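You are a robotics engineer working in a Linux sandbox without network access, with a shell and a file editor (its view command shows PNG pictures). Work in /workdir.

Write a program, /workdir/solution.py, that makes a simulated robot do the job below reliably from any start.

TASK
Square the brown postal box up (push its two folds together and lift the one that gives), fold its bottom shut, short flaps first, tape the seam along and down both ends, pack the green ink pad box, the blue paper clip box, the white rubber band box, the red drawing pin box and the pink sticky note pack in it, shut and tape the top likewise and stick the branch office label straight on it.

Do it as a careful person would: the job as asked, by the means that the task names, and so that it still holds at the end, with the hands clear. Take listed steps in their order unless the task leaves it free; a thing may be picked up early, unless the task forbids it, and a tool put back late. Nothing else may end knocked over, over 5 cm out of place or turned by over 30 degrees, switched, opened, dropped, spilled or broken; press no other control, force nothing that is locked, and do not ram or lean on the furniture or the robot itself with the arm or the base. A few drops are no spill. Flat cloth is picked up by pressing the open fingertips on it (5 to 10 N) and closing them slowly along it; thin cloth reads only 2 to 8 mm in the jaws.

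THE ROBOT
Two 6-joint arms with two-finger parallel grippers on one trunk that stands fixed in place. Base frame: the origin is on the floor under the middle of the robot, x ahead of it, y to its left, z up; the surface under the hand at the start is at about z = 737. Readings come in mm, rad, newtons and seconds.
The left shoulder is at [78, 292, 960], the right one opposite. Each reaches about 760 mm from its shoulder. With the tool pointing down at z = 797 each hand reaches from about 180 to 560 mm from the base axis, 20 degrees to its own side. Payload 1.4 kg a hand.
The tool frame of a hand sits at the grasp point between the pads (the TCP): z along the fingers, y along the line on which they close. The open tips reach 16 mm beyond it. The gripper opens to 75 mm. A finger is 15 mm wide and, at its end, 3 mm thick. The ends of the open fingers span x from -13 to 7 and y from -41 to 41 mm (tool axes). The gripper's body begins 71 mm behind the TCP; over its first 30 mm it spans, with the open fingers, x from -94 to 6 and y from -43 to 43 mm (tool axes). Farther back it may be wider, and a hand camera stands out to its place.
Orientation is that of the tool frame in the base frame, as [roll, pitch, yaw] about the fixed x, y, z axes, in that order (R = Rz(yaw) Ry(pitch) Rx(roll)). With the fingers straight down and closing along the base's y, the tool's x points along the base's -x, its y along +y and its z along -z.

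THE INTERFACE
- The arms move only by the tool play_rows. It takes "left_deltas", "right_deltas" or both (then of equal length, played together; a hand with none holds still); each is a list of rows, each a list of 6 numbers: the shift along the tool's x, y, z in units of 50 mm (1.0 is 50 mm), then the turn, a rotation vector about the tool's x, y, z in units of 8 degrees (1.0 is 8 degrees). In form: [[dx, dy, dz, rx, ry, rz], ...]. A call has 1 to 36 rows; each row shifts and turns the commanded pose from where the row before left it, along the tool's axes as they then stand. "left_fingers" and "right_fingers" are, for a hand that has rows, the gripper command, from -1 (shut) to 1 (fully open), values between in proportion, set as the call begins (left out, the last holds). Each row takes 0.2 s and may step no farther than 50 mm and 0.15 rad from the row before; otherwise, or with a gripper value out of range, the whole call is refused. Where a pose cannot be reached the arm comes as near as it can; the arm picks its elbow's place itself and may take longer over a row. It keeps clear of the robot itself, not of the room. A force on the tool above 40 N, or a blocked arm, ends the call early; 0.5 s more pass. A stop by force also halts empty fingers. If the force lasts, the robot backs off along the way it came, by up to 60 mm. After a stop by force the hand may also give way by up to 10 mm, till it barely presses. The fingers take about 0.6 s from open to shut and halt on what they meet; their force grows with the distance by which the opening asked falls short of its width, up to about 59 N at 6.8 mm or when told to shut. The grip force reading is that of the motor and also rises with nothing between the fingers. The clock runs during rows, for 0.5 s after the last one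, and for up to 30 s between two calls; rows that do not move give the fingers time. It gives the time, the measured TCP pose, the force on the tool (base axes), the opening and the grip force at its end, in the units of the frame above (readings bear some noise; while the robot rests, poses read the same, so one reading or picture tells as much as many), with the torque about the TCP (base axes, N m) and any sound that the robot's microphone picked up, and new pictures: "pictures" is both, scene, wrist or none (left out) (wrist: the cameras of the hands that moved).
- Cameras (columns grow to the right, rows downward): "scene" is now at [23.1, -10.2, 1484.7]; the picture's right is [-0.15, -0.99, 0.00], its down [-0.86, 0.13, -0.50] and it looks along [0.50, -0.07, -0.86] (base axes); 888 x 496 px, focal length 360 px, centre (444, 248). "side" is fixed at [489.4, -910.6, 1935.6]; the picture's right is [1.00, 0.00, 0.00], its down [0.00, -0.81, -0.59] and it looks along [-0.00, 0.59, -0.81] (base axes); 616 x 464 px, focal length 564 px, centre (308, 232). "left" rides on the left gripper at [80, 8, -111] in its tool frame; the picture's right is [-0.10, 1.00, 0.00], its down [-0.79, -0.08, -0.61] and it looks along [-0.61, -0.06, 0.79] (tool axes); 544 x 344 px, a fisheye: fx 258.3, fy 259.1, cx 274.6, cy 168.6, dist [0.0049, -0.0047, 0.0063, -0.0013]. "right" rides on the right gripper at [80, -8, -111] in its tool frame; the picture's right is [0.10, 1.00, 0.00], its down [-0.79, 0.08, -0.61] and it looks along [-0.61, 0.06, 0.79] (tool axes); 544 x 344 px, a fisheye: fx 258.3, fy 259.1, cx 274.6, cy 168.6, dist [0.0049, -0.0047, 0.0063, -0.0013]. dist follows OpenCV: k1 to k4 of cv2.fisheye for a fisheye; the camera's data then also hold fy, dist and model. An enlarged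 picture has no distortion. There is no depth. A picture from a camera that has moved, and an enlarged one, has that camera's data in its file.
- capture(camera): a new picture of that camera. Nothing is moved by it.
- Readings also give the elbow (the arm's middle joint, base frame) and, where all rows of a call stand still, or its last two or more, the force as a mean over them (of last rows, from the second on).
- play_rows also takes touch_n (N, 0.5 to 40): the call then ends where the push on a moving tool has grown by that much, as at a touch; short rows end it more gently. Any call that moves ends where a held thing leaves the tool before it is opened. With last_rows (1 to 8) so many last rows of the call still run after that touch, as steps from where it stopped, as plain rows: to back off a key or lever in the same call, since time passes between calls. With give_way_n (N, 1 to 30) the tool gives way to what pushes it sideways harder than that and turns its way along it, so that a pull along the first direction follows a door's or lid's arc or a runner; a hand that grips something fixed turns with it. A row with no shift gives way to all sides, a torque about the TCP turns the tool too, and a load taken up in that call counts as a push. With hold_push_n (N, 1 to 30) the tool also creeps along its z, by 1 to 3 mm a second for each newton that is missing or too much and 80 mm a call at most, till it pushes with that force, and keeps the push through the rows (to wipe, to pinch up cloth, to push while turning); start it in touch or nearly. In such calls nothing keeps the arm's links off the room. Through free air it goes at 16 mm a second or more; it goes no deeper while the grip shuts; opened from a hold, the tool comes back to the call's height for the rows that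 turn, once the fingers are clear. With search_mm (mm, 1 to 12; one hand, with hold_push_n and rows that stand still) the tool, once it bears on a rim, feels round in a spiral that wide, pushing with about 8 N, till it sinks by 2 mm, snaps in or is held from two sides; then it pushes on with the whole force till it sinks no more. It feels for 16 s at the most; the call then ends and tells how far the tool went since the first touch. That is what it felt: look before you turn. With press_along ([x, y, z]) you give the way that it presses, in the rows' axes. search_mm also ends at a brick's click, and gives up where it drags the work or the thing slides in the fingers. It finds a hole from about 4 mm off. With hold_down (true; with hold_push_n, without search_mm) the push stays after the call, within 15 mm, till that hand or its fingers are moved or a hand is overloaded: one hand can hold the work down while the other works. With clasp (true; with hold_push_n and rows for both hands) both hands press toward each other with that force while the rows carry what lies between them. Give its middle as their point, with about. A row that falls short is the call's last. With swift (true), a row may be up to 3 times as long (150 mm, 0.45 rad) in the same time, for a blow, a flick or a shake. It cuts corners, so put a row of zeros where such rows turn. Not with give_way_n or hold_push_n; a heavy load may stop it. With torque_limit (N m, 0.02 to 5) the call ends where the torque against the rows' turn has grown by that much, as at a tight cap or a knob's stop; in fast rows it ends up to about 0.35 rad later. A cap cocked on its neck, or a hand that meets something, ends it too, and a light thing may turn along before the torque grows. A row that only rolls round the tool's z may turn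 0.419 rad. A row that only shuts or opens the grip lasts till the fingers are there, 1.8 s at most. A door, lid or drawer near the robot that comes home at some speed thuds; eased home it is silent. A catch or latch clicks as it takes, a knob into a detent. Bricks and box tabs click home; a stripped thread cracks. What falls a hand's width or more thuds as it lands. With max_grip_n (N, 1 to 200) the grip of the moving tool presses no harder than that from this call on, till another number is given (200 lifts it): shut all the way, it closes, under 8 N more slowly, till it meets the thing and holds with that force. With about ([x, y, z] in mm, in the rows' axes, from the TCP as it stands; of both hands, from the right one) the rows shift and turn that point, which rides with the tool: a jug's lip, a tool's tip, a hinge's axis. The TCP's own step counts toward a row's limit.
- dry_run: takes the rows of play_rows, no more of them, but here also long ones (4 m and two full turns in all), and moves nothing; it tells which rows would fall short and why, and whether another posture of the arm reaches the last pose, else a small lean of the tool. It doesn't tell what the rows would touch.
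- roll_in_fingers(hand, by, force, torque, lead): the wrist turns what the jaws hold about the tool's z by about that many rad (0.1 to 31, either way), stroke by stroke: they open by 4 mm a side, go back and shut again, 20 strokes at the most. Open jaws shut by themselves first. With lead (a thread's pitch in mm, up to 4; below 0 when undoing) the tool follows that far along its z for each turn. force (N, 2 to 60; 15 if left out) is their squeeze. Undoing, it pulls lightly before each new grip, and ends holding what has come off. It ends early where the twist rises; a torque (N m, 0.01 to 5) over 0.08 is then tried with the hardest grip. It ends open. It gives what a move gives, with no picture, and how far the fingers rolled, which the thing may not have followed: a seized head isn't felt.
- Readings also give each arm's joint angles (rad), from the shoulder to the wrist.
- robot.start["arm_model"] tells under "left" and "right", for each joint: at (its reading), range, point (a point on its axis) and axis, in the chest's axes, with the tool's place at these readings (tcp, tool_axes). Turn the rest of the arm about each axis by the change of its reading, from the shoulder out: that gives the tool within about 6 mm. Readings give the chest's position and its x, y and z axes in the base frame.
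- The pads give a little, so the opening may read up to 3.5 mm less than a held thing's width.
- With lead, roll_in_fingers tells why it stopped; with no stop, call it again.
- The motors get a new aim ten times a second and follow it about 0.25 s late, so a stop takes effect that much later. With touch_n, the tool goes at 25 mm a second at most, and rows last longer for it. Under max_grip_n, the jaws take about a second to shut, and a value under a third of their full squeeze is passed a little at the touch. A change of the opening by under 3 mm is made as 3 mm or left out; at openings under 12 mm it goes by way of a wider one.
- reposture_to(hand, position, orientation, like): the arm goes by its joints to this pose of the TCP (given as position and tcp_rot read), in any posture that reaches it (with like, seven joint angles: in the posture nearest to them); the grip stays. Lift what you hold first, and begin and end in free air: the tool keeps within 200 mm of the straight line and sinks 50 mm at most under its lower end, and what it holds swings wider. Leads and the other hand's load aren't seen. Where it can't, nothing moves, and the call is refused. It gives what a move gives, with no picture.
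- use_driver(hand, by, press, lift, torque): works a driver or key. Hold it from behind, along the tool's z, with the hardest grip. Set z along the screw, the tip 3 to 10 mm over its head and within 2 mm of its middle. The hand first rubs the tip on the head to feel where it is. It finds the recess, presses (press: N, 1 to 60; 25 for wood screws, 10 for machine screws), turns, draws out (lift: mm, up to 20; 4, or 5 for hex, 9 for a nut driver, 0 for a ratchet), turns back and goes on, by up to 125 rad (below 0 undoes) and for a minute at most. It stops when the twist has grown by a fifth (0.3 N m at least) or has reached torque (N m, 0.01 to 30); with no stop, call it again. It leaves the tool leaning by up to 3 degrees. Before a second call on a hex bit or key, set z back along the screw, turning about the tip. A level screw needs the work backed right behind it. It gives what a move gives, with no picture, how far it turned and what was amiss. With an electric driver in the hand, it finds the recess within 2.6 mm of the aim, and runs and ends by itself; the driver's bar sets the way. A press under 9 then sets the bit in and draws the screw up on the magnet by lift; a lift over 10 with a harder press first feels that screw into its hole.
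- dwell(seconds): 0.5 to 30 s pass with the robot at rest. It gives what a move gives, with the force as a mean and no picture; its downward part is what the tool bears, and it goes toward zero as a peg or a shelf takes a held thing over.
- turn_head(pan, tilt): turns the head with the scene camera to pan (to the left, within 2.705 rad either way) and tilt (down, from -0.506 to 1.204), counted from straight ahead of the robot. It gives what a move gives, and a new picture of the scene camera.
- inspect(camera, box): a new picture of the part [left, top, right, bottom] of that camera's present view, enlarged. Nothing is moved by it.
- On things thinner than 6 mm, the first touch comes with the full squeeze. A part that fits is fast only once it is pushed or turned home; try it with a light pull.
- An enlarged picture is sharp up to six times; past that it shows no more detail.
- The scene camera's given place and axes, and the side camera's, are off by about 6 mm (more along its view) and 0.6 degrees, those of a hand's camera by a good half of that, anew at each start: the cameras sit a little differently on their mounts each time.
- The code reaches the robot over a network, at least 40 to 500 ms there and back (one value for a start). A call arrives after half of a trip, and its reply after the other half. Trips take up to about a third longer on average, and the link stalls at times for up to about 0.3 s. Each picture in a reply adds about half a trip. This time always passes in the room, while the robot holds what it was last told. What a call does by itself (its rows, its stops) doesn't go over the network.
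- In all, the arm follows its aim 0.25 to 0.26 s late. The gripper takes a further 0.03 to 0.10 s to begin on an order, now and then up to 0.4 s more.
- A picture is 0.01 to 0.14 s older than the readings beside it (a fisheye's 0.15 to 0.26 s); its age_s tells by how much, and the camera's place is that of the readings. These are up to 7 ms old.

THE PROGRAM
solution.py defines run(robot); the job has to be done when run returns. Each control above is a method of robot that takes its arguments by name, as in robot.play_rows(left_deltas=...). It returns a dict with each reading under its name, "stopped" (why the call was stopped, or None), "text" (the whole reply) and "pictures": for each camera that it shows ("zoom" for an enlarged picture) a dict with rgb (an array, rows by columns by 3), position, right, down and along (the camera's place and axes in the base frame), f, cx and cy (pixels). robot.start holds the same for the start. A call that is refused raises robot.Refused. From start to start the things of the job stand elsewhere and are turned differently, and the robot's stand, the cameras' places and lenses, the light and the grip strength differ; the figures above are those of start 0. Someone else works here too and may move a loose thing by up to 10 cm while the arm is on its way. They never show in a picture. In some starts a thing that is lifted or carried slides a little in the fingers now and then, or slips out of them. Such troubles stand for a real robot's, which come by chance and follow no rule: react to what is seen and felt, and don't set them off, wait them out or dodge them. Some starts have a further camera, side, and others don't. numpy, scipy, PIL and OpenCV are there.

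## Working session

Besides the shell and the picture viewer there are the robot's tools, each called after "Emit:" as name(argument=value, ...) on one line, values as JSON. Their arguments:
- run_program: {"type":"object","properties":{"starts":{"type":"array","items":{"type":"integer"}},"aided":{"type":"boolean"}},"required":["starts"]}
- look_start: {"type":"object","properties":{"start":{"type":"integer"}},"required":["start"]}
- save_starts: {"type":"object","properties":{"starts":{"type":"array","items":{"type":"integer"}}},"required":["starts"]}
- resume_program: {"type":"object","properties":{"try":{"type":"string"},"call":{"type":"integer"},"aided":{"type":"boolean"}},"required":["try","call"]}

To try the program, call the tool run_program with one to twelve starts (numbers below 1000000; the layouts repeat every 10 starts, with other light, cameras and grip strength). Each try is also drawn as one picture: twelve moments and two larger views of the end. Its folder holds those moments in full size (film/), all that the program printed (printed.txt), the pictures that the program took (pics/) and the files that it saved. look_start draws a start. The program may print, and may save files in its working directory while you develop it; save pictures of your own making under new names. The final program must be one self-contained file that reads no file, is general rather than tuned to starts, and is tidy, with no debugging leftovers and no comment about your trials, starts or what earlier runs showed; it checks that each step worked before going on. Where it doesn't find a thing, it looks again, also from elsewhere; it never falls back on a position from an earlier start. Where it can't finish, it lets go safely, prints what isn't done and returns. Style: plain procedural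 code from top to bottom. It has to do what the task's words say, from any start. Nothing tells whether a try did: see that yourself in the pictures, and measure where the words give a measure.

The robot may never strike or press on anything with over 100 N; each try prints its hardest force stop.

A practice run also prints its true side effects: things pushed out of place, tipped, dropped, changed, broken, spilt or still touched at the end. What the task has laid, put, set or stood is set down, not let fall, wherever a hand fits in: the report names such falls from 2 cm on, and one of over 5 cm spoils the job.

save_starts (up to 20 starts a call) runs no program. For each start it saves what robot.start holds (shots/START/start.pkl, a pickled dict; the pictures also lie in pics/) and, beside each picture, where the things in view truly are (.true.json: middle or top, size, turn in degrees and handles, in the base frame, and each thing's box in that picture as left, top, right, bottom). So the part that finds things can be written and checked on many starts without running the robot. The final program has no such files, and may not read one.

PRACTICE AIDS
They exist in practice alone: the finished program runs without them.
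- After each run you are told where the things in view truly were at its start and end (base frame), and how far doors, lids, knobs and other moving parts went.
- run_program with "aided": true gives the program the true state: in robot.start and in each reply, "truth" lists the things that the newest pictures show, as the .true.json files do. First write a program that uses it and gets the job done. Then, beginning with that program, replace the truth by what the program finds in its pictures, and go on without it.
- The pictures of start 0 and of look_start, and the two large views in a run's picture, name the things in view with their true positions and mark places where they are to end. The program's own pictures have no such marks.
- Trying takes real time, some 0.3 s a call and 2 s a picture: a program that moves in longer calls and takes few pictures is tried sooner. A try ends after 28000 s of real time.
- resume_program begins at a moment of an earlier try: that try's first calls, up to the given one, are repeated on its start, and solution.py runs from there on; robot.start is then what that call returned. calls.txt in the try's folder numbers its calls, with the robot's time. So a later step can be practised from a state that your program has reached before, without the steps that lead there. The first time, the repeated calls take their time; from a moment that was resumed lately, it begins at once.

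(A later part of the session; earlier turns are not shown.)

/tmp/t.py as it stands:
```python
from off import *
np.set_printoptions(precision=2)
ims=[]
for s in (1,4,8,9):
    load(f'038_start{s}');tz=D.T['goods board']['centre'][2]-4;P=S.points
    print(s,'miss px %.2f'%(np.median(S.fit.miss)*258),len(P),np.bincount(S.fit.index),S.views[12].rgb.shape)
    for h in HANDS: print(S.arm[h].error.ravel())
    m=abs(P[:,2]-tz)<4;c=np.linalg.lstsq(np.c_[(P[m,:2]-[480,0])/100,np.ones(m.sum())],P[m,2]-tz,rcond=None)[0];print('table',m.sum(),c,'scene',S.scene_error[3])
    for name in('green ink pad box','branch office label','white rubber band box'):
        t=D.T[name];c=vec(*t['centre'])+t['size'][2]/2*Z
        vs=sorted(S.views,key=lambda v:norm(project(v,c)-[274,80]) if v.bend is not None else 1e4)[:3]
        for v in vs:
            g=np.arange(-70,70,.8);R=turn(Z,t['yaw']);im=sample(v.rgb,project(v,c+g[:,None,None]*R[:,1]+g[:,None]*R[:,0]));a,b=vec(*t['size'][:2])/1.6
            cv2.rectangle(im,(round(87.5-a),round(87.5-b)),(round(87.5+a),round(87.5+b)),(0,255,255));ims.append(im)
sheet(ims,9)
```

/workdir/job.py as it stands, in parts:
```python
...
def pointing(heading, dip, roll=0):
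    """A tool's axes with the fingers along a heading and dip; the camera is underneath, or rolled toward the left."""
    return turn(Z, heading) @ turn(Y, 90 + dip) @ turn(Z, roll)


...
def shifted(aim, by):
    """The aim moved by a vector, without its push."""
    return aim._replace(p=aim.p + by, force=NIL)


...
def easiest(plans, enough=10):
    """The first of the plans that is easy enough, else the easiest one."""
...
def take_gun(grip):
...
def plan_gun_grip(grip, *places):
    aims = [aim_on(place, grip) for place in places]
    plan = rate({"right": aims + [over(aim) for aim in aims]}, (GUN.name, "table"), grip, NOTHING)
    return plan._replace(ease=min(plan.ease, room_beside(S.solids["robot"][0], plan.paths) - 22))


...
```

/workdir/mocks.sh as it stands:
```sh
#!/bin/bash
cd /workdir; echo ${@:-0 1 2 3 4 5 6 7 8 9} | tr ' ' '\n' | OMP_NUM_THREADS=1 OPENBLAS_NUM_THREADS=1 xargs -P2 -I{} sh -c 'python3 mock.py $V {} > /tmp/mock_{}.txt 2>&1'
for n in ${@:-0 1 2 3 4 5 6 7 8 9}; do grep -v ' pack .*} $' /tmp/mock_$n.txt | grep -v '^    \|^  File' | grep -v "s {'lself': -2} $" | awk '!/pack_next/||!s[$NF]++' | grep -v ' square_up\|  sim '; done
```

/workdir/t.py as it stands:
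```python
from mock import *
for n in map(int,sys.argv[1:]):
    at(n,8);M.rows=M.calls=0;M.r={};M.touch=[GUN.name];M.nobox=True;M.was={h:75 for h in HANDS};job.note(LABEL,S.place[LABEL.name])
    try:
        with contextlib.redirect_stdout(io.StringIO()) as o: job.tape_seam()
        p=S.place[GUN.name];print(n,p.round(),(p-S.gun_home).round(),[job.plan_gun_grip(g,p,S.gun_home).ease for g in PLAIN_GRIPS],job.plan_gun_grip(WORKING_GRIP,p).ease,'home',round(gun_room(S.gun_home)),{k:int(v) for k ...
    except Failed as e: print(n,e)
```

```bash
cd /workdir && ./ed <<'EOF'
sub('70','''the farther back it has to be for the fingers' broad backs to clear the roll.
PLAIN_GRIPS = [shifted(WORKING_GRIP, -back * X)._replace(R=pointing(0, dip)) for dip, back in ((75, 7), (60, 0), (90, 25))]''','''the farther back and up it has to be for the fingers' broad backs to clear the roll.
PLAIN_GRIPS = [shifted(WORKING_GRIP, vec(-back, 0, up))._replace(R=pointing(0, dip))
               for dip, back, up in ((75, 5, 3), (60, 0, 0), (90, 8, 11), (102, 22, 11))]''')
EOF
sed -i 's/.ease for g in PLAIN_GRIPS\]/.ease for g in PLAIN_GRIPS],[round(job.plan_gun_grip(g,p).ease) for g in PLAIN_GRIPS]/' t.py; (python3 t.py 0 3 & python3 t.py 7 8; wait) | sed 's/np.float64//g;s/\(\.[0-9]\)[0-9]*/\1/g'
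```

```text
0 [ 274. -245.  736.  121.] [-83.  82.   0. 130.] [(-34.4), (-49.9), (-0.7), 13rq6-@2] [-1, -11, 9, 13] 40rq3+@0 home 10 {}
3 [ 531. -175.  750.   87.] [67. 36.  0. 90.] [10rreach@2, 15rreach@2, 4rreach@2, 0rreach@2] [11, 15, 4, 1] 13rreach@1 home -12 {'r:card': -1, 'rreach': -2}
7 [ 270. -273.  730.  111.] [-99.  54.   0. 120.] [(-22.4), (-37.9), (6.9), 15rq6-@0] [1, -12, 11, 16] 36rq3+@0 home 10 {}
8 [ 290. -276.  734.  110.] [-92.  83.   0. 120.] [(-9.2), (-24.7), 11rq6-@0, 14rq6-@0] [2, -12, 11, 15] 16r:bra@0 home -12 {}
```

```bash
cd /workdir && ./ed <<'EOF'
sub('70','take_gun(easiest(plan_gun_grip(grip, S.place[GUN.name]) for grip in PLAIN_GRIPS).choice)','take_gun(easiest((plan_gun_grip(grip, S.place[GUN.name]) for grip in PLAIN_GRIPS), enough=2).choice)')
EOF
./mocks.sh 0 6; cat solution.py
```

```text
L 0 [417. -60. 736.  -9.]
  16 crease_short_flap [ 25 -26   6] 2s {'l:box': -43} 
  20 turn_for_taping [ -2 -93  44] 17s  3rq4-@6
  21 tape_seam [ -2 -93  44] 1s  3rq4-@6
  23 lay_label [ -2 -93  44] 1s {'r:branch': -37} 
L 6 [457. -46. 742.   3.]
  23 lay_label [ 2  1 46] 1s {'r:branch': -42} 
import sys,os; sys.path.insert(0,'/workdir'); sys.dont_write_bytecode=True
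os.environ.setdefault('OMP_NUM_THREADS','1')
import dev
def run(robot): dev.run(robot)
```

Emit:
run_program(starts=[110,111,112,113,114,115,116,117,118,119], aided=true)

```text
start 110: the program ran to its end; ended at 1516 s after 551 calls; force stops 1, the hardest at 40 N; side effects: none; picture: runs/109_start110/film.png
truly, at the start (base frame, mm): green ink pad box middle [494.0, 313.0, 757.0], turned -99.0 degrees; brown postal box inside top [389.0, 20.0, 817.0], turned -99.0 degrees; blue paper clip box middle [385.0, 330.0, 759.0], turned -99.0 degrees; white rubber band box middle [547.0, 213.0, 761.0], turned -99.0 degrees; red drawing pin box middle [367.0, 242.0, 760.0], turned -99.0 degrees; pink sticky note pack middle [454.0, 228.0, 762.0], turned -99.0 degrees; branch office label middle [359.0, -502.0, 813.0], turned -75.0 degrees; goods board middle [465.0, 272.0, 742.0], turned -99.0 degrees; brown postal box left bottom flap middle [355.0, 61.0, 746.0], turned to 0.0 degrees (shut 90.0, open 0.0); brown postal box back bottom flap middle [323.0, -121.0, 749.0], turned to 0.0 degrees (shut 90.0, open 0.0); brown postal box front bottom flap middle [345.0, 27.0, 740.0], turned to 0.0 degrees (shut 90.0, open 0.0); brown postal box left wall middle [434.0, 49.0, 746.0], turned to 2.0 degrees (shut 90.0, open 0.0); brown postal box back wall middle [405.0, -134.0, 749.0], turned to 178.0 degrees (shut 90.0, open 0.0); brown postal box left top flap middle [513.0, 37.0, 746.0], turned to 0.0 degrees (shut 90.0, open 0.0); brown postal box back top flap middle [488.0, -147.0, 749.0], turned to 0.0 degrees (shut 90.0, open 0.0); brown postal box front top flap middle [511.0, 1.0, 740.0], turned to 0.0 degrees (shut 90.0, open 0.0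)
truly, at the end (base frame, mm): brown postal box middle [488.0, -3.0, 785.0], turned -44.0 degrees; brown postal box inside top [434.0, -58.0, 746.0], turned -44.0 degrees; white rubber band box middle [502.0, -78.0, 760.0], turned -140.0 degrees; red drawing pin box middle [450.0, -33.0, 757.0], turned -133.0 degrees; branch office label middle [359.0, -502.0, 813.0], turned -75.0 degrees; red tape gun middle [237.0, -229.0, 767.0], turned 110.0 degrees; brown postal box back wall middle [385.0, -117.0, 785.0], turned to 92.5 degrees (shut 90.0, open 0.0); brown postal box back top flap middle [412.0, -90.0, 831.0], turned to 90.3 degrees (shut 90.0, open 0.0); brown postal box left top flap middle [385.0, -8.0, 827.0], turned to 90.0 degrees (shut 90.0, open 0.0); brown postal box back bottom flap middle [412.0, -90.0, 740.0], turned to 90.0 degrees (shut 90.0, open 0.0); goods board middle [465.0, 272.0, 742.0], turned -99.0 degrees; brown postal box right top flap middle [488.0, -113.0, 827.0], turned to 90.0 degrees (shut 90.0, open 0.0); brown postal box left wall middle [356.0, 18.0, 785.0], turned to 87.5 degrees (shut 90.0, open 0.0); label feeder middle [384.0, -496.0, 776.0], turned -75.0 degrees; brown postal box front top flap middle [461.0, -30.0, 831.0], turned to 90.3 degrees (shut 90.0, open 0.0); brown postal box left bottom flap middle [385.0, -8.0, 744.0], turned to 89.7 degrees (shut 90.0, open 0.0)
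truly, parts that move: brown postal box left bottom flap turns from 90 (shut) to 0 (open) degrees: 0 at the start, 0 to 109.4 on the way, 89.7 at the end; brown postal box back bottom flap turns from 90 (shut) to 0 (open) degrees: 0 at the start, -13.2 to 90.3 on the way, 90 at the end; brown postal box front bottom flap turns from 90 (shut) to 0 (open) degrees: 0 at the start, -0.8 to 90.3 on the way, 90 at the end; brown postal box left wall turns from 90 (shut) to 0 (open) degrees: 2 at the start, 2 to 135 on the way, 87.5 at the end; brown postal box back wall turns from 90 (shut) to 0 (open) degrees: 178 at the start, 45 to 178 on the way, 92.5 at the end; brown postal box left top flap turns from 90 (shut) to 0 (open) degrees: 0 at the start, 0 to 109 on the way, 90 at the end; brown postal box back top flap turns from 90 (shut) to 0 (open) degrees: 0 at the start, -1 to 90.3 on the way, 90.3 at the end; brown postal box front top flap turns from 90 (shut) to 0 (open) degrees: 0 at the start, -11 to 90.3 on the way, 90.3 at the end

start 111: the program ran to its end; ended at 1666 s after 535 calls; force stops 0; side effects: none; picture: runs/109_start111/film.png
truly, at the start (base frame, mm): green ink pad box middle [455.0, 477.0, 765.0], turned -86.0 degrees; brown postal box inside top [500.0, 170.0, 825.0], turned -65.0 degrees; blue paper clip box middle [345.0, 469.0, 767.0], turned -86.0 degrees; white rubber band box middle [529.0, 392.0, 769.0], turned -86.0 degrees; red drawing pin box middle [348.0, 379.0, 768.0], turned -86.0 degrees; pink sticky note pack middle [435.0, 385.0, 770.0], turned -86.0 degrees; branch office label middle [605.0, -331.0, 821.0], turned -74.0 degrees; brown postal box back bottom flap middle [523.0, 15.0, 757.0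], turned to 0.0 degrees (shut 90.0, open 0.0); brown postal box front bottom flap middle [460.0, 151.0, 748.0], turned to 0.0 degrees (shut 90.0, open 0.0); brown postal box left bottom flap middle [448.0, 185.0, 754.0], turned to 0.0 degrees (shut 90.0, open 0.0); brown postal box right bottom flap middle [541.0, -15.0, 751.0], turned to -0.0 degrees (shut 90.0, open 0.0); goods board middle [436.0, 430.0, 750.0], turned -86.0 degrees; brown postal box back wall middle [599.0, 50.0, 757.0], turned to 178.0 degrees (shut 90.0, open 0.0); brown postal box left wall middle [521.0, 218.0, 754.0], turned to 2.0 degrees (shut 90.0, open 0.0); brown postal box right wall middle [614.0, 18.0, 751.0], turned to 2.0 degrees (shut 90.0, open 0.0); red tape gun middle [577.0, -171.0, 775.0], turned 13.0 degrees
truly, at the end (base frame, mm): brown postal box middle [535.0, 139.0, 794.0], turned -23.0 degrees; green ink pad box middle [563.0, 72.0, 794.0], turned -112.0 degrees; brown postal box inside top [505.0, 68.0, 754.0], turned -23.0 degrees; blue paper clip box middle [498.0, 39.0, 765.0], turned -114.0 degrees; white rubber band box middle [578.0, 73.0, 768.0], turned -114.0 degrees; red drawing pin box middle [511.0, 101.0, 765.0], turned -112.0 degrees; pink sticky note pack middle [555.0, 9.0, 769.0], turned -113.0 degrees; branch office label middle [520.0, 96.0, 841.0], turned -113.0 degrees; brown postal box left top flap middle [438.0, 97.0, 835.0], turned to 89.9 degrees (shut 90.0, open 0.0); brown postal box front top flap middle [520.0, 103.0, 839.0], turned to 90.2 degrees (shut 90.0, open 0.0); brown postal box back top flap middle [491.0, 32.0, 839.0], turned to 90.2 degrees (shut 90.0, open 0.0); brown postal box left wall middle [403.0, 111.0, 794.0],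 turned to 89.4 degrees (shut 90.0, open 0.0); brown postal box back wall middle [476.0, -3.0, 794.0], turned to 90.6 degrees (shut 90.0, open 0.0); brown postal box right top flap middle [574.0, 39.0, 835.0], turned to 89.9 degrees (shut 90.0, open 0.0); brown postal box left bottom flap middle [438.0, 97.0, 752.0], turned to 89.7 degrees (shut 90.0, open 0.0); brown postal box front bottom flap middle [520.0, 103.0, 748.0], turned to 90.0 degrees (shut 90.0, open 0.0)
truly, parts that move: brown postal box back bottom flap turns from 90 (shut) to 0 (open) degrees: 0 at the start, -14.2 to 90.3 on the way, 90 at the end; brown postal box front bottom flap turns from 90 (shut) to 0 (open) degrees: 0 at the start, -4.8 to 90.3 on the way, 90 at the end; brown postal box left bottom flap turns from 90 (shut) to 0 (open) degrees: 0 at the start, 0 to 109.8 on the way, 89.7 at the end; brown postal box right bottom flap turns from 90 (shut) to 0 (open) degrees: -0 at the start, -0 to 114.6 on the way, 89.7 at the end; brown postal box back wall turns from 90 (shut) to 0 (open) degrees: 178 at the start, 45 to 178 on the way, 90.6 at the end; brown postal box left wall turns from 90 (shut) to 0 (open) degrees: 2 at the start, 2 to 135 on the way, 89.4 at the end; brown postal box right wall turns from 90 (shut) to 0 (open) degrees: 2 at the start, 2 to 135 on the way, 89.4 at the end; brown postal box left top flap turns from 90 (shut) to 0 (open) degrees: 0 at the start, 0 to 110.1 on the way, 89.9 at the end

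start 112: the program ran to its end; ended at 1444 s after 540 calls; force stops 1, the hardest at 40 N; side effects: post carton back top is still touched; post carton front top is still touched; post gun is still touched; picture: runs/109_start112/film.png
truly, at the start (base frame, mm): green ink pad box middle [392.0, 503.0, 764.0], turned -75.0 degrees; brown postal box inside top [412.0, 206.0, 823.0], turned -76.0 degrees; blue paper clip box middle [286.0, 475.0, 766.0], turned -75.0 degrees; white rubber band box middle [481.0, 433.0, 768.0], turned -75.0 degrees; red drawing pin box middle [305.0, 387.0, 767.0], turned -75.0 degrees; pink sticky note pack middle [390.0, 409.0, 769.0], turned -75.0 degrees; branch office label middle [580.0, -300.0, 820.0], turned -52.0 degrees; goods board middle [382.0, 454.0, 749.0], turned -75.0 degrees; brown postal box back bottom flap middle [405.0, 50.0, 755.0], turned to 0.0 degrees (shut 90.0, open 0.0); brown postal box right bottom flap middle [417.0, 16.0, 749.0], turned to -0.0 degrees (shut 90.0, open 0.0); brown postal box front bottom flap middle [369.0, 195.0, 746.0], turned to 0.0 degrees (shut 90.0, open 0.0); brown postal box left bottom flap middle [364.0, 230.0, 753.0], turned to 0.0 degrees (shut 90.0, open 0.0); brown postal box back wall middle [486.0, 70.0, 755.0], turned to 178.0 degrees (shut 90.0, open 0.0); brown postal box right wall middle [495.0, 35.0, 749.0], turned to 2.0 degrees (shut 90.0, open 0.0); brown postal box left wall middle [442.0, 249.0, 753.0], turned to 2.0 degrees (shut 90.0, open 0.0); brown postal box left top flap middle [519.0, 269.0, 753.0], turned to 0.0 degrees (shut 90.0, open 0.0)
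truly, at the end (base frame, mm): brown postal box middle [478.0, 165.0, 792.0], turned -16.0 degrees; green ink pad box middle [516.0, 98.0, 793.0], turned -106.0 degrees; blue paper clip box middle [454.0, 61.0, 763.0], turned -107.0 degrees; white rubber band box middle [527.0, 104.0, 767.0], turned -107.0 degrees; red drawing pin box middle [457.0, 125.0, 764.0], turned -106.0 degrees; pink sticky note pack middle [520.0, 36.0, 768.0], turned -105.0 degrees; branch office label middle [580.0, -300.0, 820.0], turned -52.0 degrees; brown postal box left top flap middle [388.0, 111.0, 834.0], turned to 89.5 degrees (shut 90.0, open 0.0); brown postal box left wall middle [351.0, 120.0, 792.0], turned to 89.1 degrees (shut 90.0, open 0.0); red tape gun middle [616.0, 46.0, 1013.0], turned -17.0 degrees; brown postal box front top flap middle [468.0, 128.0, 841.0], turned to 85.2 degrees (shut 90.0, open 0.0); brown postal box back top flap middle [449.0, 53.0, 841.0], turned to 85.5 degrees (shut 90.0, open 0.0); brown postal box left bottom flap middle [388.0, 111.0, 750.0], turned to 89.7 degrees (shut 90.0, open 0.0); brown postal box back wall middle [439.0, 16.0, 792.0], turned to 90.9 degrees (shut 90.0, open 0.0); brown postal box front bottom flap middle [468.0, 128.0, 746.0], turned to 90.0 degrees (shut 90.0, open 0.0); brown postal box back bottom flap middle [449.0, 53.0, 746.0], turned to 90.0 degrees (shut 90.0, open 0.0)
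truly, parts that move: brown postal box back bottom flap turns from 90 (shut) to 0 (open) degrees: 0 at the start, -11.6 to 90.3 on the way, 90 at the end; brown postal box right bottom flap turns from 90 (shut) to 0 (open) degrees: -0 at the start, -0 to 110.3 on the way, 89.7 at the end; brown postal box front bottom flap turns from 90 (shut) to 0 (open) degrees: 0 at the start, -1.2 to 90.3 on the way, 90 at the end; brown postal box left bottom flap turns from 90 (shut) to 0 (open) degrees: 0 at the start, 0 to 115.2 on the way, 89.7 at the end; brown postal box back wall turns from 90 (shut) to 0 (open) degrees: 178 at the start, 45 to 178 on the way, 90.9 at the end; brown postal box right wall turns from 90 (shut) to 0 (open) degrees: 2 at the start, 2 to 135 on the way, 89.1 at the end; brown postal box left wall turns from 90 (shut) to 0 (open) degrees: 2 at the start, 2 to 135 on the way, 89.1 at the end; brown postal box left top flap turns from 90 (shut) to 0 (open) degrees: 0 at the start, 0 to 109.4 on the way, 89.5 at the end

start 113: the program ran to its end; ended at 1349 s after 530 calls; force stops 0; side effects: none; picture: runs/109_start113/film.png
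truly, at the start (base frame, mm): green ink pad box middle [517.0, 435.0, 756.0], turned -92.0 degrees; brown postal box inside top [455.0, 153.0, 815.0], turned -102.0 degrees; blue paper clip box middle [407.0, 438.0, 758.0], turned -92.0 degrees; white rubber band box middle [582.0, 343.0, 760.0], turned -92.0 degrees; red drawing pin box middle [400.0, 348.0, 759.0], turned -92.0 degrees; pink sticky note pack middle [488.0, 345.0, 761.0], turned -92.0 degrees; branch office label middle [406.0, -366.0, 812.0], turned -100.0 degrees; brown postal box back bottom flap middle [381.0, 16.0, 748.0], turned to 0.0 degrees (shut 90.0, open 0.0); brown postal box right bottom flap middle [377.0, -19.0, 741.0], turned to -0.0 degrees (shut 90.0, open 0.0); brown postal box back wall middle [463.0, -2.0, 748.0], turned to 178.0 degrees (shut 90.0, open 0.0); brown postal box right wall middle [455.0, -36.0, 741.0], turned to 2.0 degrees (shut 90.0, open 0.0); brown postal box front bottom flap middle [412.0, 163.0, 739.0], turned to 0.0 degrees (shut 90.0, open 0.0); brown postal box left bottom flap middle [423.0, 196.0, 745.0], turned to 0.0 degrees (shut 90.0, open 0.0); brown postal box back top flap middle [545.0, -19.0, 748.0], turned to 0.0 degrees (shut 90.0, open 0.0); red tape gun middle [464.0, -211.0, 766.0], turned -3.0 degrees; brown postal box left wall middle [501.0, 179.0, 745.0], turned to 2.0 degrees (shut 90.0, open 0.0)
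truly, at the end (base frame, mm): brown postal box middle [533.0, 125.0, 784.0], turned -26.0 degrees; blue paper clip box middle [483.0, 27.0, 755.0], turned -117.0 degrees; white rubber band box middle [568.0, 57.0, 759.0], turned -120.0 degrees; red drawing pin box middle [499.0, 91.0, 756.0], turned -116.0 degrees; pink sticky note pack middle [546.0, -4.0, 760.0], turned -115.0 degrees; branch office label middle [519.0, 83.0, 832.0], turned -119.0 degrees; brown postal box left top flap middle [434.0, 89.0, 826.0], turned to 89.9 degrees (shut 90.0, open 0.0); brown postal box front top flap middle [517.0, 91.0, 830.0], turned to 90.2 degrees (shut 90.0, open 0.0); brown postal box back top flap middle [483.0, 21.0, 830.0], turned to 90.2 degrees (shut 90.0, open 0.0); brown postal box left wall middle [399.0, 105.0, 784.0], turned to 89.8 degrees (shut 90.0, open 0.0); brown postal box back wall middle [466.0, -13.0, 784.0], turned to 90.2 degrees (shut 90.0, open 0.0); brown postal box right top flap middle [566.0, 24.0, 826.0], turned to 89.9 degrees (shut 90.0, open 0.0); brown postal box left bottom flap middle [434.0, 89.0, 742.0], turned to 89.7 degrees (shut 90.0, open 0.0); brown postal box front bottom flap middle [517.0, 91.0, 739.0], turned to 90.0 degrees (shut 90.0, open 0.0); brown postal box back bottom flap middle [483.0, 21.0, 739.0], turned to 90.0 degrees (shut 90.0, open 0.0); brown postal box right wall middle [600.0, 7.0, 784.0], turned to 89.8 degrees (shut 90.0, open 0.0)
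truly, parts that move: brown postal box back bottom flap turns from 90 (shut) to 0 (open) degrees: 0 at the start, -13.6 to 90.3 on the way, 90 at the end; brown postal box right bottom flap turns from 90 (shut) to 0 (open) degrees: -0 at the start, -0 to 109.1 on the way, 89.7 at the end; brown postal box back wall turns from 90 (shut) to 0 (open) degrees: 178 at the start, 45 to 178 on the way, 90.2 at the end; brown postal box right wall turns from 90 (shut) to 0 (open) degrees: 2 at the start, 2 to 135 on the way, 89.8 at the end; brown postal box front bottom flap turns from 90 (shut) to 0 (open) degrees: 0 at the start, -1.1 to 90.3 on the way, 90 at the end; brown postal box left bottom flap turns from 90 (shut) to 0 (open) degrees: 0 at the start, 0 to 109.8 on the way, 89.7 at the end; brown postal box back top flap turns from 90 (shut) to 0 (open) degrees: 0 at the start, -1.2 to 90.3 on the way, 90.2 at the end; brown postal box left wall turns from 90 (shut) to 0 (open) degrees: 2 at the start, 2 to 135 on the way, 89.8 at the end

start 114: the program ran to its end; ended at 1718 s after 619 calls; force stops 0; side effects: none; picture: runs/109_start114/film.png
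truly, at the start (base frame, mm): green ink pad box middle [468.0, 528.0, 768.0], turned -76.0 degrees; brown postal box inside top [504.0, 235.0, 828.0], turned -80.0 degrees; blue paper clip box middle [361.0, 502.0, 770.0], turned -76.0 degrees; white rubber band box middle [555.0, 457.0, 772.0], turned -76.0 degrees; red drawing pin box middle [378.0, 414.0, 771.0], turned -76.0 degrees; pink sticky note pack middle [463.0, 435.0, 773.0], turned -76.0 degrees; branch office label middle [691.0, -254.0, 824.0], turned -83.0 degrees; brown postal box back bottom flap middle [485.0, 80.0, 760.0], turned to 0.0 degrees (shut 90.0, open 0.0); brown postal box right bottom flap middle [495.0, 46.0, 754.0], turned to -0.0 degrees (shut 90.0, open 0.0); brown postal box front bottom flap middle [461.0, 228.0, 751.0], turned to 0.0 degrees (shut 90.0, open 0.0); brown postal box back wall middle [568.0, 94.0, 760.0], turned to 178.0 degrees (shut 90.0, open 0.0); goods board middle [457.0, 480.0, 753.0], turned -76.0 degrees; brown postal box right wall middle [574.0, 59.0, 754.0], turned to 2.0 degrees (shut 90.0, open 0.0); brown postal box left bottom flap middle [459.0, 263.0, 758.0], turned to 0.0 degrees (shut 90.0, open 0.0); red tape gun middle [603.0, -110.0, 778.0], turned 15.0 degrees; brown postal box left wall middle [537.0, 277.0, 758.0], turned to 2.0 degrees (shut 90.0, open 0.0)
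truly, at the end (base frame, mm): brown postal box middle [543.0, 142.0, 797.0], turned -19.0 degrees; green ink pad box middle [578.0, 75.0, 797.0], turned -109.0 degrees; brown postal box inside top [519.0, 70.0, 757.0], turned -19.0 degrees; blue paper clip box middle [507.0, 39.0, 768.0], turned -109.0 degrees; white rubber band box middle [591.0, 78.0, 771.0], turned -110.0 degrees; red drawing pin box middle [524.0, 102.0, 767.0], turned -109.0 degrees; pink sticky note pack middle [573.0, 15.0, 772.0], turned -108.0 degrees; branch office label middle [533.0, 99.0, 844.0], turned -109.0 degrees; brown postal box back top flap middle [506.0, 33.0, 842.0], turned to 90.2 degrees (shut 90.0, open 0.0); brown postal box left top flap middle [449.0, 93.0, 839.0], turned to 89.9 degrees (shut 90.0, open 0.0); brown postal box front top flap middle [531.0, 106.0, 842.0], turned to 90.2 degrees (shut 90.0, open 0.0); brown postal box back wall middle [493.0, -3.0, 797.0], turned to 89.9 degrees (shut 90.0, open 0.0); brown postal box right top flap middle [588.0, 46.0, 839.0], turned to 89.9 degrees (shut 90.0, open 0.0); brown postal box left wall middle [413.0, 106.0, 797.0], turned to 90.1 degrees (shut 90.0, open 0.0); brown postal box back bottom flap middle [506.0, 33.0, 751.0], turned to 90.0 degrees (shut 90.0, open 0.0); brown postal box left bottom flap middle [449.0, 93.0, 755.0], turned to 89.7 degrees (shut 90.0, open 0.0)
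truly, parts that move: brown postal box back bottom flap turns from 90 (shut) to 0 (open) degrees: 0 at the start, -12.6 to 90.3 on the way, 90 at the end; brown postal box right bottom flap turns from 90 (shut) to 0 (open) degrees: -0 at the start, -0 to 109.5 on the way, 89.7 at the end; brown postal box front bottom flap turns from 90 (shut) to 0 (open) degrees: 0 at the start, -1.1 to 90.3 on the way, 90 at the end; brown postal box back wall turns from 90 (shut) to 0 (open) degrees: 178 at the start, 45 to 178 on the way, 89.9 at the end; brown postal box right wall turns from 90 (shut) to 0 (open) degrees: 2 at the start, 2 to 135 on the way, 90.1 at the end; brown postal box left bottom flap turns from 90 (shut) to 0 (open) degrees: 0 at the start, 0 to 109.4 on the way, 89.7 at the end; brown postal box left wall turns from 90 (shut) to 0 (open) degrees: 2 at the start, 2 to 135 on the way, 90.1 at the end; brown postal box back top flap turns from 90 (shut) to 0 (open) degrees: 0 at the start, -2.6 to 90.3 on the way, 90.2 at the end

start 115: the program ran to its end; ended at 1970 s after 739 calls; force stops 0; side effects: none; picture: runs/109_start115/film.png
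truly, at the start (base frame, mm): brown postal box middle [392.0, 127.0, 733.0], turned -83.0 degrees; green ink pad box middle [379.0, 445.0, 750.0], turned -88.0 degrees; brown postal box inside top [353.0, 123.0, 810.0], turned -83.0 degrees; blue paper clip box middle [269.0, 441.0, 752.0], turned -88.0 degrees; white rubber band box middle [450.0, 357.0, 754.0], turned -88.0 degrees; red drawing pin box middle [268.0, 351.0, 753.0], turned -88.0 degrees; pink sticky note pack middle [356.0, 354.0, 755.0], turned -88.0 degrees; branch office label middle [472.0, -401.0, 806.0], turned -57.0 degrees; goods board middle [358.0, 399.0, 735.0], turned -88.0 degrees; label feeder middle [493.0, -387.0, 769.0], turned -57.0 degrees; red tape gun middle [409.0, -223.0, 760.0], turned 8.0 degrees; brown postal box left bottom flap middle [309.0, 153.0, 739.0], turned to 0.0 degrees (shut 90.0, open 0.0); brown postal box left wall middle [388.0, 162.0, 739.0], turned to 2.0 degrees (shut 90.0, open 0.0); brown postal box front bottom flap middle [309.0, 118.0, 733.0], turned to 0.0 degrees (shut 90.0, open 0.0); brown postal box left top flap middle [468.0, 171.0, 739.0], turned to 0.0 degrees (shut 90.0, open 0.0); brown postal box right bottom flap middle [334.0, -65.0, 736.0], turned to -0.0 degrees (shut 90.0, open 0.0)
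truly, at the end (base frame, mm): brown postal box middle [495.0, 9.0, 779.0], turned -38.0 degrees; green ink pad box middle [505.0, -64.0, 779.0], turned -130.0 degrees; brown postal box inside top [448.0, -51.0, 739.0], turned -38.0 degrees; blue paper clip box middle [430.0, -75.0, 749.0], turned -129.0 degrees; white rubber band box middle [519.0, -67.0, 753.0], turned -129.0 degrees; red drawing pin box middle [461.0, -17.0, 751.0], turned -129.0 degrees; pink sticky note pack middle [476.0, -121.0, 754.0], turned -130.0 degrees; branch office label middle [463.0, -24.0, 826.0], turned 54.0 degrees; brown postal box back top flap middle [423.0, -81.0, 824.0], turned to 90.2 degrees (shut 90.0, open 0.0); brown postal box front top flap middle [472.0, -21.0, 824.0], turned to 90.2 degrees (shut 90.0, open 0.0); brown postal box left top flap middle [389.0, -6.0, 820.0], turned to 89.9 degrees (shut 90.0, open 0.0); brown postal box right top flap middle [505.0, -97.0, 820.0], turned to 89.9 degrees (shut 90.0, open 0.0); brown postal box back wall middle [400.0, -111.0, 779.0], turned to 89.8 degrees (shut 90.0, open 0.0); brown postal box left wall middle [359.0, 18.0, 779.0], turned to 90.2 degrees (shut 90.0, open 0.0); brown postal box right wall middle [535.0, -120.0, 779.0], turned to 90.2 degrees (shut 90.0, open 0.0); brown postal box back bottom flap middle [423.0, -81.0, 733.0], turned to 90.0 degrees (shut 90.0, open 0.0)
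truly, parts that move: brown postal box left bottom flap turns from 90 (shut) to 0 (open) degrees: 0 at the start, 0 to 109.7 on the way, 89.7 at the end; brown postal box left wall turns from 90 (shut) to 0 (open) degrees: 2 at the start, 2 to 135 on the way, 90.2 at the end; brown postal box front bottom flap turns from 90 (shut) to 0 (open) degrees: 0 at the start, -1 to 90.3 on the way, 90 at the end; brown postal box left top flap turns from 90 (shut) to 0 (open) degrees: 0 at the start, 0 to 109.6 on the way, 89.9 at the end; brown postal box right bottom flap turns from 90 (shut) to 0 (open) degrees: -0 at the start, -0 to 115 on the way, 89.7 at the end; brown postal box front top flap turns from 90 (shut) to 0 (open) degrees: 0 at the start, -0.6 to 90.3 on the way, 90.2 at the end; brown postal box back wall turns from 90 (shut) to 0 (open) degrees: 178 at the start, 45 to 178 on the way, 89.8 at the end; brown postal box right top flap turns from 90 (shut) to 0 (open) degrees: -0 at the start, -1.4 to 109 on the way, 89.9 at the end

start 116: the program ran to its end; ended at 1075 s after 398 calls; force stops 0; side effects: none; picture: runs/109_start116/film.png
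truly, at the start (base frame, mm): brown postal box middle [453.0, 29.0, 737.0], turned -87.0 degrees; green ink pad box middle [482.0, 236.0, 754.0], turned 87.0 degrees; brown postal box inside top [413.0, 27.0, 814.0], turned -87.0 degrees; blue paper clip box middle [592.0, 231.0, 756.0], turned 87.0 degrees; white rubber band box middle [418.0, 329.0, 758.0], turned 87.0 degrees; red drawing pin box middle [600.0, 320.0, 757.0], turned 87.0 degrees; pink sticky note pack middle [512.0, 324.0, 759.0], turned 87.0 degrees; branch office label middle [492.0, -503.0, 811.0], turned -90.0 degrees; goods board middle [506.0, 280.0, 739.0], turned 87.0 degrees; brown postal box back bottom flap middle [377.0, -125.0, 746.0], turned to 0.0 degrees (shut 90.0, open 0.0); brown postal box left bottom flap middle [371.0, 60.0, 744.0], turned to 0.0 degrees (shut 90.0, open 0.0); brown postal box front bottom flap middle [369.0, 25.0, 737.0], turned to 0.0 degrees (shut 90.0, open 0.0); brown postal box left wall middle [451.0, 64.0, 744.0], turned to 2.0 degrees (shut 90.0, open 0.0); brown postal box right bottom flap middle [383.0, -160.0, 740.0], turned to -0.0 degrees (shut 90.0, open 0.0); brown postal box back wall middle [461.0, -120.0, 746.0], turned to 178.0 degrees (shut 90.0, open 0.0); brown postal box left top flap middle [531.0, 69.0, 744.0], turned to 0.0 degrees (shut 90.0, open 0.0)
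truly, at the end (base frame, mm): brown postal box middle [559.0, -96.0, 783.0], turned -113.0 degrees; green ink pad box middle [460.0, -53.0, 754.0], turned -24.0 degrees; brown postal box inside top [488.0, -66.0, 743.0], turned -113.0 degrees; blue paper clip box middle [486.0, -129.0, 784.0], turned -23.0 degrees; white rubber band box middle [520.0, -75.0, 756.0], turned -23.0 degrees; red drawing pin box middle [487.0, -142.0, 757.0], turned -25.0 degrees; pink sticky note pack middle [427.0, -116.0, 759.0], turned -22.0 degrees; branch office label middle [492.0, -503.0, 811.0], turned -90.0 degrees; brown postal box right top flap middle [443.0, -170.0, 863.0], turned to -1.4 degrees (shut 90.0, open 0.0); brown postal box back top flap middle [418.0, -37.0, 867.0], turned to 0.8 degrees (shut 90.0, open 0.0); brown postal box left top flap middle [533.0, 36.0, 863.0], turned to 0.0 degrees (shut 90.0, open 0.0); brown postal box right wall middle [443.0, -169.0, 783.0], turned to 89.4 degrees (shut 90.0, open 0.0); brown postal box front top flap middle [558.0, -96.0, 867.0], turned to 1.0 degrees (shut 90.0, open 0.0); brown postal box back wall middle [417.0, -36.0, 783.0], turned to 90.6 degrees (shut 90.0, open 0.0); brown postal box right bottom flap middle [459.0, -134.0, 741.0], turned to 89.7 degrees (shut 90.0, open 0.0); brown postal box left wall middle [533.0, 36.0, 783.0], turned to 89.4 degrees (shut 90.0, open 0.0)
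truly, parts that move: brown postal box back bottom flap turns from 90 (shut) to 0 (open) degrees: 0 at the start, -13.7 to 90.3 on the way, 90.1 at the end; brown postal box left bottom flap turns from 90 (shut) to 0 (open) degrees: 0 at the start, 0 to 109.5 on the way, 89.7 at the end; brown postal box front bottom flap turns from 90 (shut) to 0 (open) degrees: 0 at the start, -7.7 to 90.3 on the way, 90.1 at the end; brown postal box left wall turns from 90 (shut) to 0 (open) degrees: 2 at the start, 2 to 135 on the way, 89.4 at the end; brown postal box right bottom flap turns from 90 (shut) to 0 (open) degrees: -0 at the start, -0 to 113.7 on the way, 89.7 at the end; brown postal box back wall turns from 90 (shut) to 0 (open) degrees: 178 at the start, 45 to 178 on the way, 90.6 at the end; brown postal box left top flap turns from 90 (shut) to 0 (open) degrees: 0 at the start, 0 to 0 on the way, 0 at the end; brown postal box right wall turns from 90 (shut) to 0 (open) degrees: 2 at the start, 2 to 135 on the way, 89.4 at the end

start 117: the program ran to its end; ended at 1332 s after 506 calls; force stops 0; side effects: none; picture: runs/109_start117/film.png
truly, at the start (base frame, mm): green ink pad box middle [502.0, 313.0, 752.0], turned -99.0 degrees; brown postal box inside top [422.0, 24.0, 811.0], turned -105.0 degrees; blue paper clip box middle [393.0, 330.0, 754.0], turned -99.0 degrees; white rubber band box middle [555.0, 213.0, 756.0], turned -99.0 degrees; red drawing pin box middle [375.0, 241.0, 755.0], turned -99.0 degrees; pink sticky note pack middle [462.0, 228.0, 757.0], turned -99.0 degrees; branch office label middle [344.0, -509.0, 808.0], turned -75.0 degrees; brown postal box back bottom flap middle [339.0, -108.0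, 744.0], turned to 0.0 degrees (shut 90.0, open 0.0); brown postal box right bottom flap middle [334.0, -143.0, 737.0], turned to -0.0 degrees (shut 90.0, open 0.0); brown postal box back wall middle [420.0, -131.0, 744.0], turned to 178.0 degrees (shut 90.0, open 0.0); brown postal box right wall middle [411.0, -165.0, 737.0], turned to 2.0 degrees (shut 90.0, open 0.0); brown postal box front bottom flap middle [379.0, 36.0, 735.0], turned to 0.0 degrees (shut 90.0, open 0.0); brown postal box left bottom flap middle [392.0, 69.0, 741.0], turned to 0.0 degrees (shut 90.0, open 0.0); brown postal box left wall middle [469.0, 48.0, 741.0], turned to 2.0 degrees (shut 90.0, open 0.0); goods board middle [473.0, 271.0, 737.0], turned -99.0 degrees; brown postal box back top flap middle [501.0, -153.0, 744.0], turned to 0.0 degrees (shut 90.0, open 0.0)
truly, at the end (base frame, mm): brown postal box middle [528.0, 6.0, 780.0], turned -61.0 degrees; brown postal box inside top [461.0, -31.0, 741.0], turned -61.0 degrees; blue paper clip box middle [437.0, -50.0, 751.0], turned -149.0 degrees; white rubber band box middle [523.0, -72.0, 755.0], turned -152.0 degrees; red drawing pin box middle [484.0, -9.0, 752.0], turned -148.0 degrees; pink sticky note pack middle [468.0, -112.0, 756.0], turned -148.0 degrees; branch office label middle [488.0, -24.0, 829.0], turned 30.0 degrees; brown postal box back top flap middle [431.0, -56.0, 826.0], turned to 90.0 degrees (shut 90.0, open 0.0); brown postal box left top flap middle [428.0, 31.0, 822.0], turned to 89.7 degrees (shut 90.0, open 0.0); brown postal box right top flap middle [498.0, -99.0, 822.0], turned to 89.7 degrees (shut 90.0, open 0.0); brown postal box front top flap middle [495.0, -12.0, 827.0], turned to 88.8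 degrees (shut 90.0, open 0.0); brown postal box back wall middle [397.0, -74.0, 780.0], turned to 92.4 degrees (shut 90.0, open 0.0); brown postal box left wall middle [408.0, 63.0, 780.0], turned to 87.6 degrees (shut 90.0, open 0.0); brown postal box right wall middle [518.0, -131.0, 780.0], turned to 87.6 degrees (shut 90.0, open 0.0); brown postal box back bottom flap middle [431.0, -56.0, 735.0], turned to 90.0 degrees (shut 90.0, open 0.0); brown postal box left bottom flap middle [428.0, 31.0, 738.0], turned to 89.7 degrees (shut 90.0, open 0.0)
truly, parts that move: brown postal box back bottom flap turns from 90 (shut) to 0 (open) degrees: 0 at the start, -13.1 to 90.3 on the way, 90 at the end; brown postal box right bottom flap turns from 90 (shut) to 0 (open) degrees: -0 at the start, -0 to 109.9 on the way, 89.7 at the end; brown postal box back wall turns from 90 (shut) to 0 (open) degrees: 178 at the start, 45 to 178 on the way, 92.4 at the end; brown postal box right wall turns from 90 (shut) to 0 (open) degrees: 2 at the start, 2 to 135 on the way, 87.6 at the end; brown postal box front bottom flap turns from 90 (shut) to 0 (open) degrees: 0 at the start, -1.5 to 90.3 on the way, 90 at the end; brown postal box left bottom flap turns from 90 (shut) to 0 (open) degrees: 0 at the start, 0 to 118.8 on the way, 89.7 at the end; brown postal box left wall turns from 90 (shut) to 0 (open) degrees: 2 at the start, 2 to 135 on the way, 87.6 at the end; brown postal box back top flap turns from 90 (shut) to 0 (open) degrees: 0 at the start, -3.4 to 90.3 on the way, 90 at the end

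start 118: the program ran to its end; ended at 802 s after 330 calls; force stops 2, the hardest at 40 N; side effects: none; picture: runs/109_start118/film.png
truly, at the start (base frame, mm): green ink pad box middle [530.0, 268.0, 753.0], turned -100.0 degrees; brown postal box inside top [448.0, -5.0, 813.0], turned -111.0 degrees; blue paper clip box middle [422.0, 288.0, 755.0], turned -100.0 degrees; white rubber band box middle [580.0, 167.0, 757.0], turned -100.0 degrees; red drawing pin box middle [401.0, 200.0, 756.0], turned -100.0 degrees; pink sticky note pack middle [488.0, 184.0, 758.0], turned -100.0 degrees; branch office label middle [320.0, -496.0, 810.0], turned -99.0 degrees; brown postal box back bottom flap middle [353.0, -130.0, 745.0], turned to 0.0 degrees (shut 90.0, open 0.0); brown postal box back wall middle [432.0, -159.0, 745.0], turned to 178.0 degrees (shut 90.0, open 0.0); brown postal box front bottom flap middle [407.0, 11.0, 736.0], turned to 0.0 degrees (shut 90.0, open 0.0); brown postal box left bottom flap middle [423.0, 42.0, 743.0], turned to 0.0 degrees (shut 90.0, open 0.0); brown postal box back top flap middle [510.0, -189.0, 745.0], turned to 0.0 degrees (shut 90.0, open 0.0); brown postal box left wall middle [498.0, 14.0, 743.0], turned to 2.0 degrees (shut 90.0, open 0.0); red tape gun middle [381.0, -359.0, 763.0], turned -10.0 degrees; brown postal box front top flap middle [563.0, -49.0, 736.0], turned to 0.0 degrees (shut 90.0, open 0.0); brown postal box left top flap middle [572.0, -15.0, 743.0], turned to 0.0 degrees (shut 90.0, open 0.0)
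truly, at the end (base frame, mm): brown postal box middle [355.0, -149.0, 856.0], turned -120.0 degrees; green ink pad box middle [530.0, 268.0, 753.0], turned -100.0 degrees; brown postal box inside top [422.0, -188.0, 896.0], turned -120.0 degrees; blue paper clip box middle [422.0, 288.0, 755.0], turned -100.0 degrees; white rubber band box middle [580.0, 167.0, 757.0], turned -101.0 degrees; red drawing pin box middle [401.0, 200.0, 756.0], turned -100.0 degrees; pink sticky note pack middle [487.0, 193.0, 758.0], turned -102.0 degrees; branch office label middle [320.0, -496.0, 810.0], turned -99.0 degrees; brown postal box front bottom flap middle [388.0, -168.0, 901.0], turned to 90.2 degrees (shut 90.0, open 0.0); brown postal box right bottom flap middle [385.0, -251.0, 898.0], turned to 89.9 degrees (shut 90.0, open 0.0); brown postal box right wall middle [365.0, -284.0, 856.0], turned to 89.8 degrees (shut 90.0, open 0.0); brown postal box left bottom flap middle [459.0, -124.0, 898.0], turned to 89.9 degrees (shut 90.0, open 0.0); brown postal box back bottom flap middle [455.0, -207.0, 901.0], turned to 90.2 degrees (shut 90.0, open 0.0); brown postal box left wall middle [478.0, -91.0, 856.0], turned to 89.8 degrees (shut 90.0, open 0.0); brown postal box front top flap middle [354.0, -149.0, 772.0], turned to -1.2 degrees (shut 90.0, open 0.0); brown postal box right top flap middle [366.0, -284.0, 776.0], turned to 1.0 degrees (shut 90.0, open 0.0)
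truly, parts that move: brown postal box back bottom flap turns from 90 (shut) to 0 (open) degrees: 0 at the start, -12.7 to 90.3 on the way, 90.2 at the end; brown postal box back wall turns from 90 (shut) to 0 (open) degrees: 178 at the start, 45 to 178 on the way, 90.2 at the end; brown postal box front bottom flap turns from 90 (shut) to 0 (open) degrees: 0 at the start, -0.7 to 90.3 on the way, 90.2 at the end; brown postal box left bottom flap turns from 90 (shut) to 0 (open) degrees: 0 at the start, 0 to 110.2 on the way, 89.9 at the end; brown postal box back top flap turns from 90 (shut) to 0 (open) degrees: 0 at the start, -1.5 to 3.7 on the way, 2 at the end; brown postal box left wall turns from 90 (shut) to 0 (open) degrees: 2 at the start, 2 to 135 on the way, 89.8 at the end; brown postal box front top flap turns from 90 (shut) to 0 (open) degrees: 0 at the start, -4.3 to 3 on the way, -1.2 at the end; brown postal box left top flap turns from 90 (shut) to 0 (open) degrees: 0 at the start, 0 to 0.1 on the way, 0 at the end

start 119: the program ran to its end; ended at 1536 s after 506 calls; force stops 0; side effects: none; picture: runs/109_start119/film.png
truly, at the start (base frame, mm): brown postal box middle [486.0, -43.0, 742.0], turned -94.0 degrees; green ink pad box middle [562.0, 263.0, 759.0], turned -100.0 degrees; brown postal box inside top [446.0, -40.0, 819.0], turned -94.0 degrees; blue paper clip box middle [453.0, 282.0, 761.0], turned -100.0 degrees; white rubber band box middle [614.0, 163.0, 763.0], turned -100.0 degrees; red drawing pin box middle [434.0, 194.0, 762.0], turned -100.0 degrees; pink sticky note pack middle [521.0, 179.0, 764.0], turned -100.0 degrees; branch office label middle [451.0, -566.0, 816.0], turned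 -80.0 degrees; brown postal box back bottom flap middle [393.0, -187.0, 751.0], turned to 0.0 degrees (shut 90.0, open 0.0); brown postal box back wall middle [476.0, -192.0, 751.0], turned to 178.0 degrees (shut 90.0, open 0.0); brown postal box front bottom flap middle [402.0, -37.0, 742.0], turned to 0.0 degrees (shut 90.0, open 0.0); brown postal box left bottom flap middle [408.0, -3.0, 749.0], turned to 0.0 degrees (shut 90.0, open 0.0); brown postal box back top flap middle [560.0, -198.0, 751.0], turned to 0.0 degrees (shut 90.0, open 0.0); brown postal box left wall middle [488.0, -8.0, 749.0], turned to 2.0 degrees (shut 90.0, open 0.0); red tape gun middle [448.0, -388.0, 769.0], turned -5.0 degrees; brown postal box front top flap middle [570.0, -48.0, 742.0], turned to 0.0 degrees (shut 90.0, open 0.0)
truly, at the end (base frame, mm): brown postal box middle [537.0, 11.0, 788.0], turned -41.0 degrees; green ink pad box middle [545.0, -66.0, 789.0], turned -131.0 degrees; brown postal box inside top [487.0, -47.0, 748.0], turned -41.0 degrees; blue paper clip box middle [462.0, -75.0, 757.0], turned -131.0 degrees; white rubber band box middle [548.0, -61.0, 763.0], turned -125.0 degrees; red drawing pin box middle [491.0, -17.0, 760.0], turned -130.0 degrees; pink sticky note pack middle [521.0, -123.0, 764.0], turned -129.0 degrees; branch office label middle [511.0, -21.0, 835.0], turned 50.0 degrees; brown postal box back top flap middle [461.0, -76.0, 833.0], turned to 90.2 degrees (shut 90.0, open 0.0); brown postal box left top flap middle [430.0, 1.0, 830.0], turned to 89.9 degrees (shut 90.0, open 0.0); brown postal box front top flap middle [512.0, -18.0, 833.0], turned to 90.2 degrees (shut 90.0, open 0.0); brown postal box right top flap middle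 [543.0, -94.0, 830.0], turned to 89.9 degrees (shut 90.0, open 0.0); brown postal box left wall middle [402.0, 26.0, 788.0], turned to 90.3 degrees (shut 90.0, open 0.0); brown postal box back wall middle [436.0, -105.0, 788.0], turned to 89.7 degrees (shut 90.0, open 0.0); brown postal box left bottom flap middle [431.0, 1.0, 746.0], turned to 89.7 degrees (shut 90.0, open 0.0); brown postal box back bottom flap middle [461.0, -76.0, 742.0], turned to 90.0 degrees (shut 90.0, open 0.0)
truly, parts that move: brown postal box back bottom flap turns from 90 (shut) to 0 (open) degrees: 0 at the start, -13 to 90.3 on the way, 90 at the end; brown postal box back wall turns from 90 (shut) to 0 (open) degrees: 178 at the start, 45 to 178 on the way, 89.7 at the end; brown postal box front bottom flap turns from 90 (shut) to 0 (open) degrees: 0 at the start, -1.4 to 90.3 on the way, 90 at the end; brown postal box left bottom flap turns from 90 (shut) to 0 (open) degrees: 0 at the start, 0 to 109.6 on the way, 89.7 at the end; brown postal box back top flap turns from 90 (shut) to 0 (open) degrees: 0 at the start, -1.7 to 90.3 on the way, 90.2 at the end; brown postal box left wall turns from 90 (shut) to 0 (open) degrees: 2 at the start, 2 to 135 on the way, 90.3 at the end; brown postal box front top flap turns from 90 (shut) to 0 (open) degrees: 0 at the start, -5.9 to 90.3 on the way, 90.2 at the end; brown postal box right bottom flap turns from 90 (shut) to 0 (open) degrees: -0 at the start, -0 to 114.9 on the way, 89.7 at the end
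```

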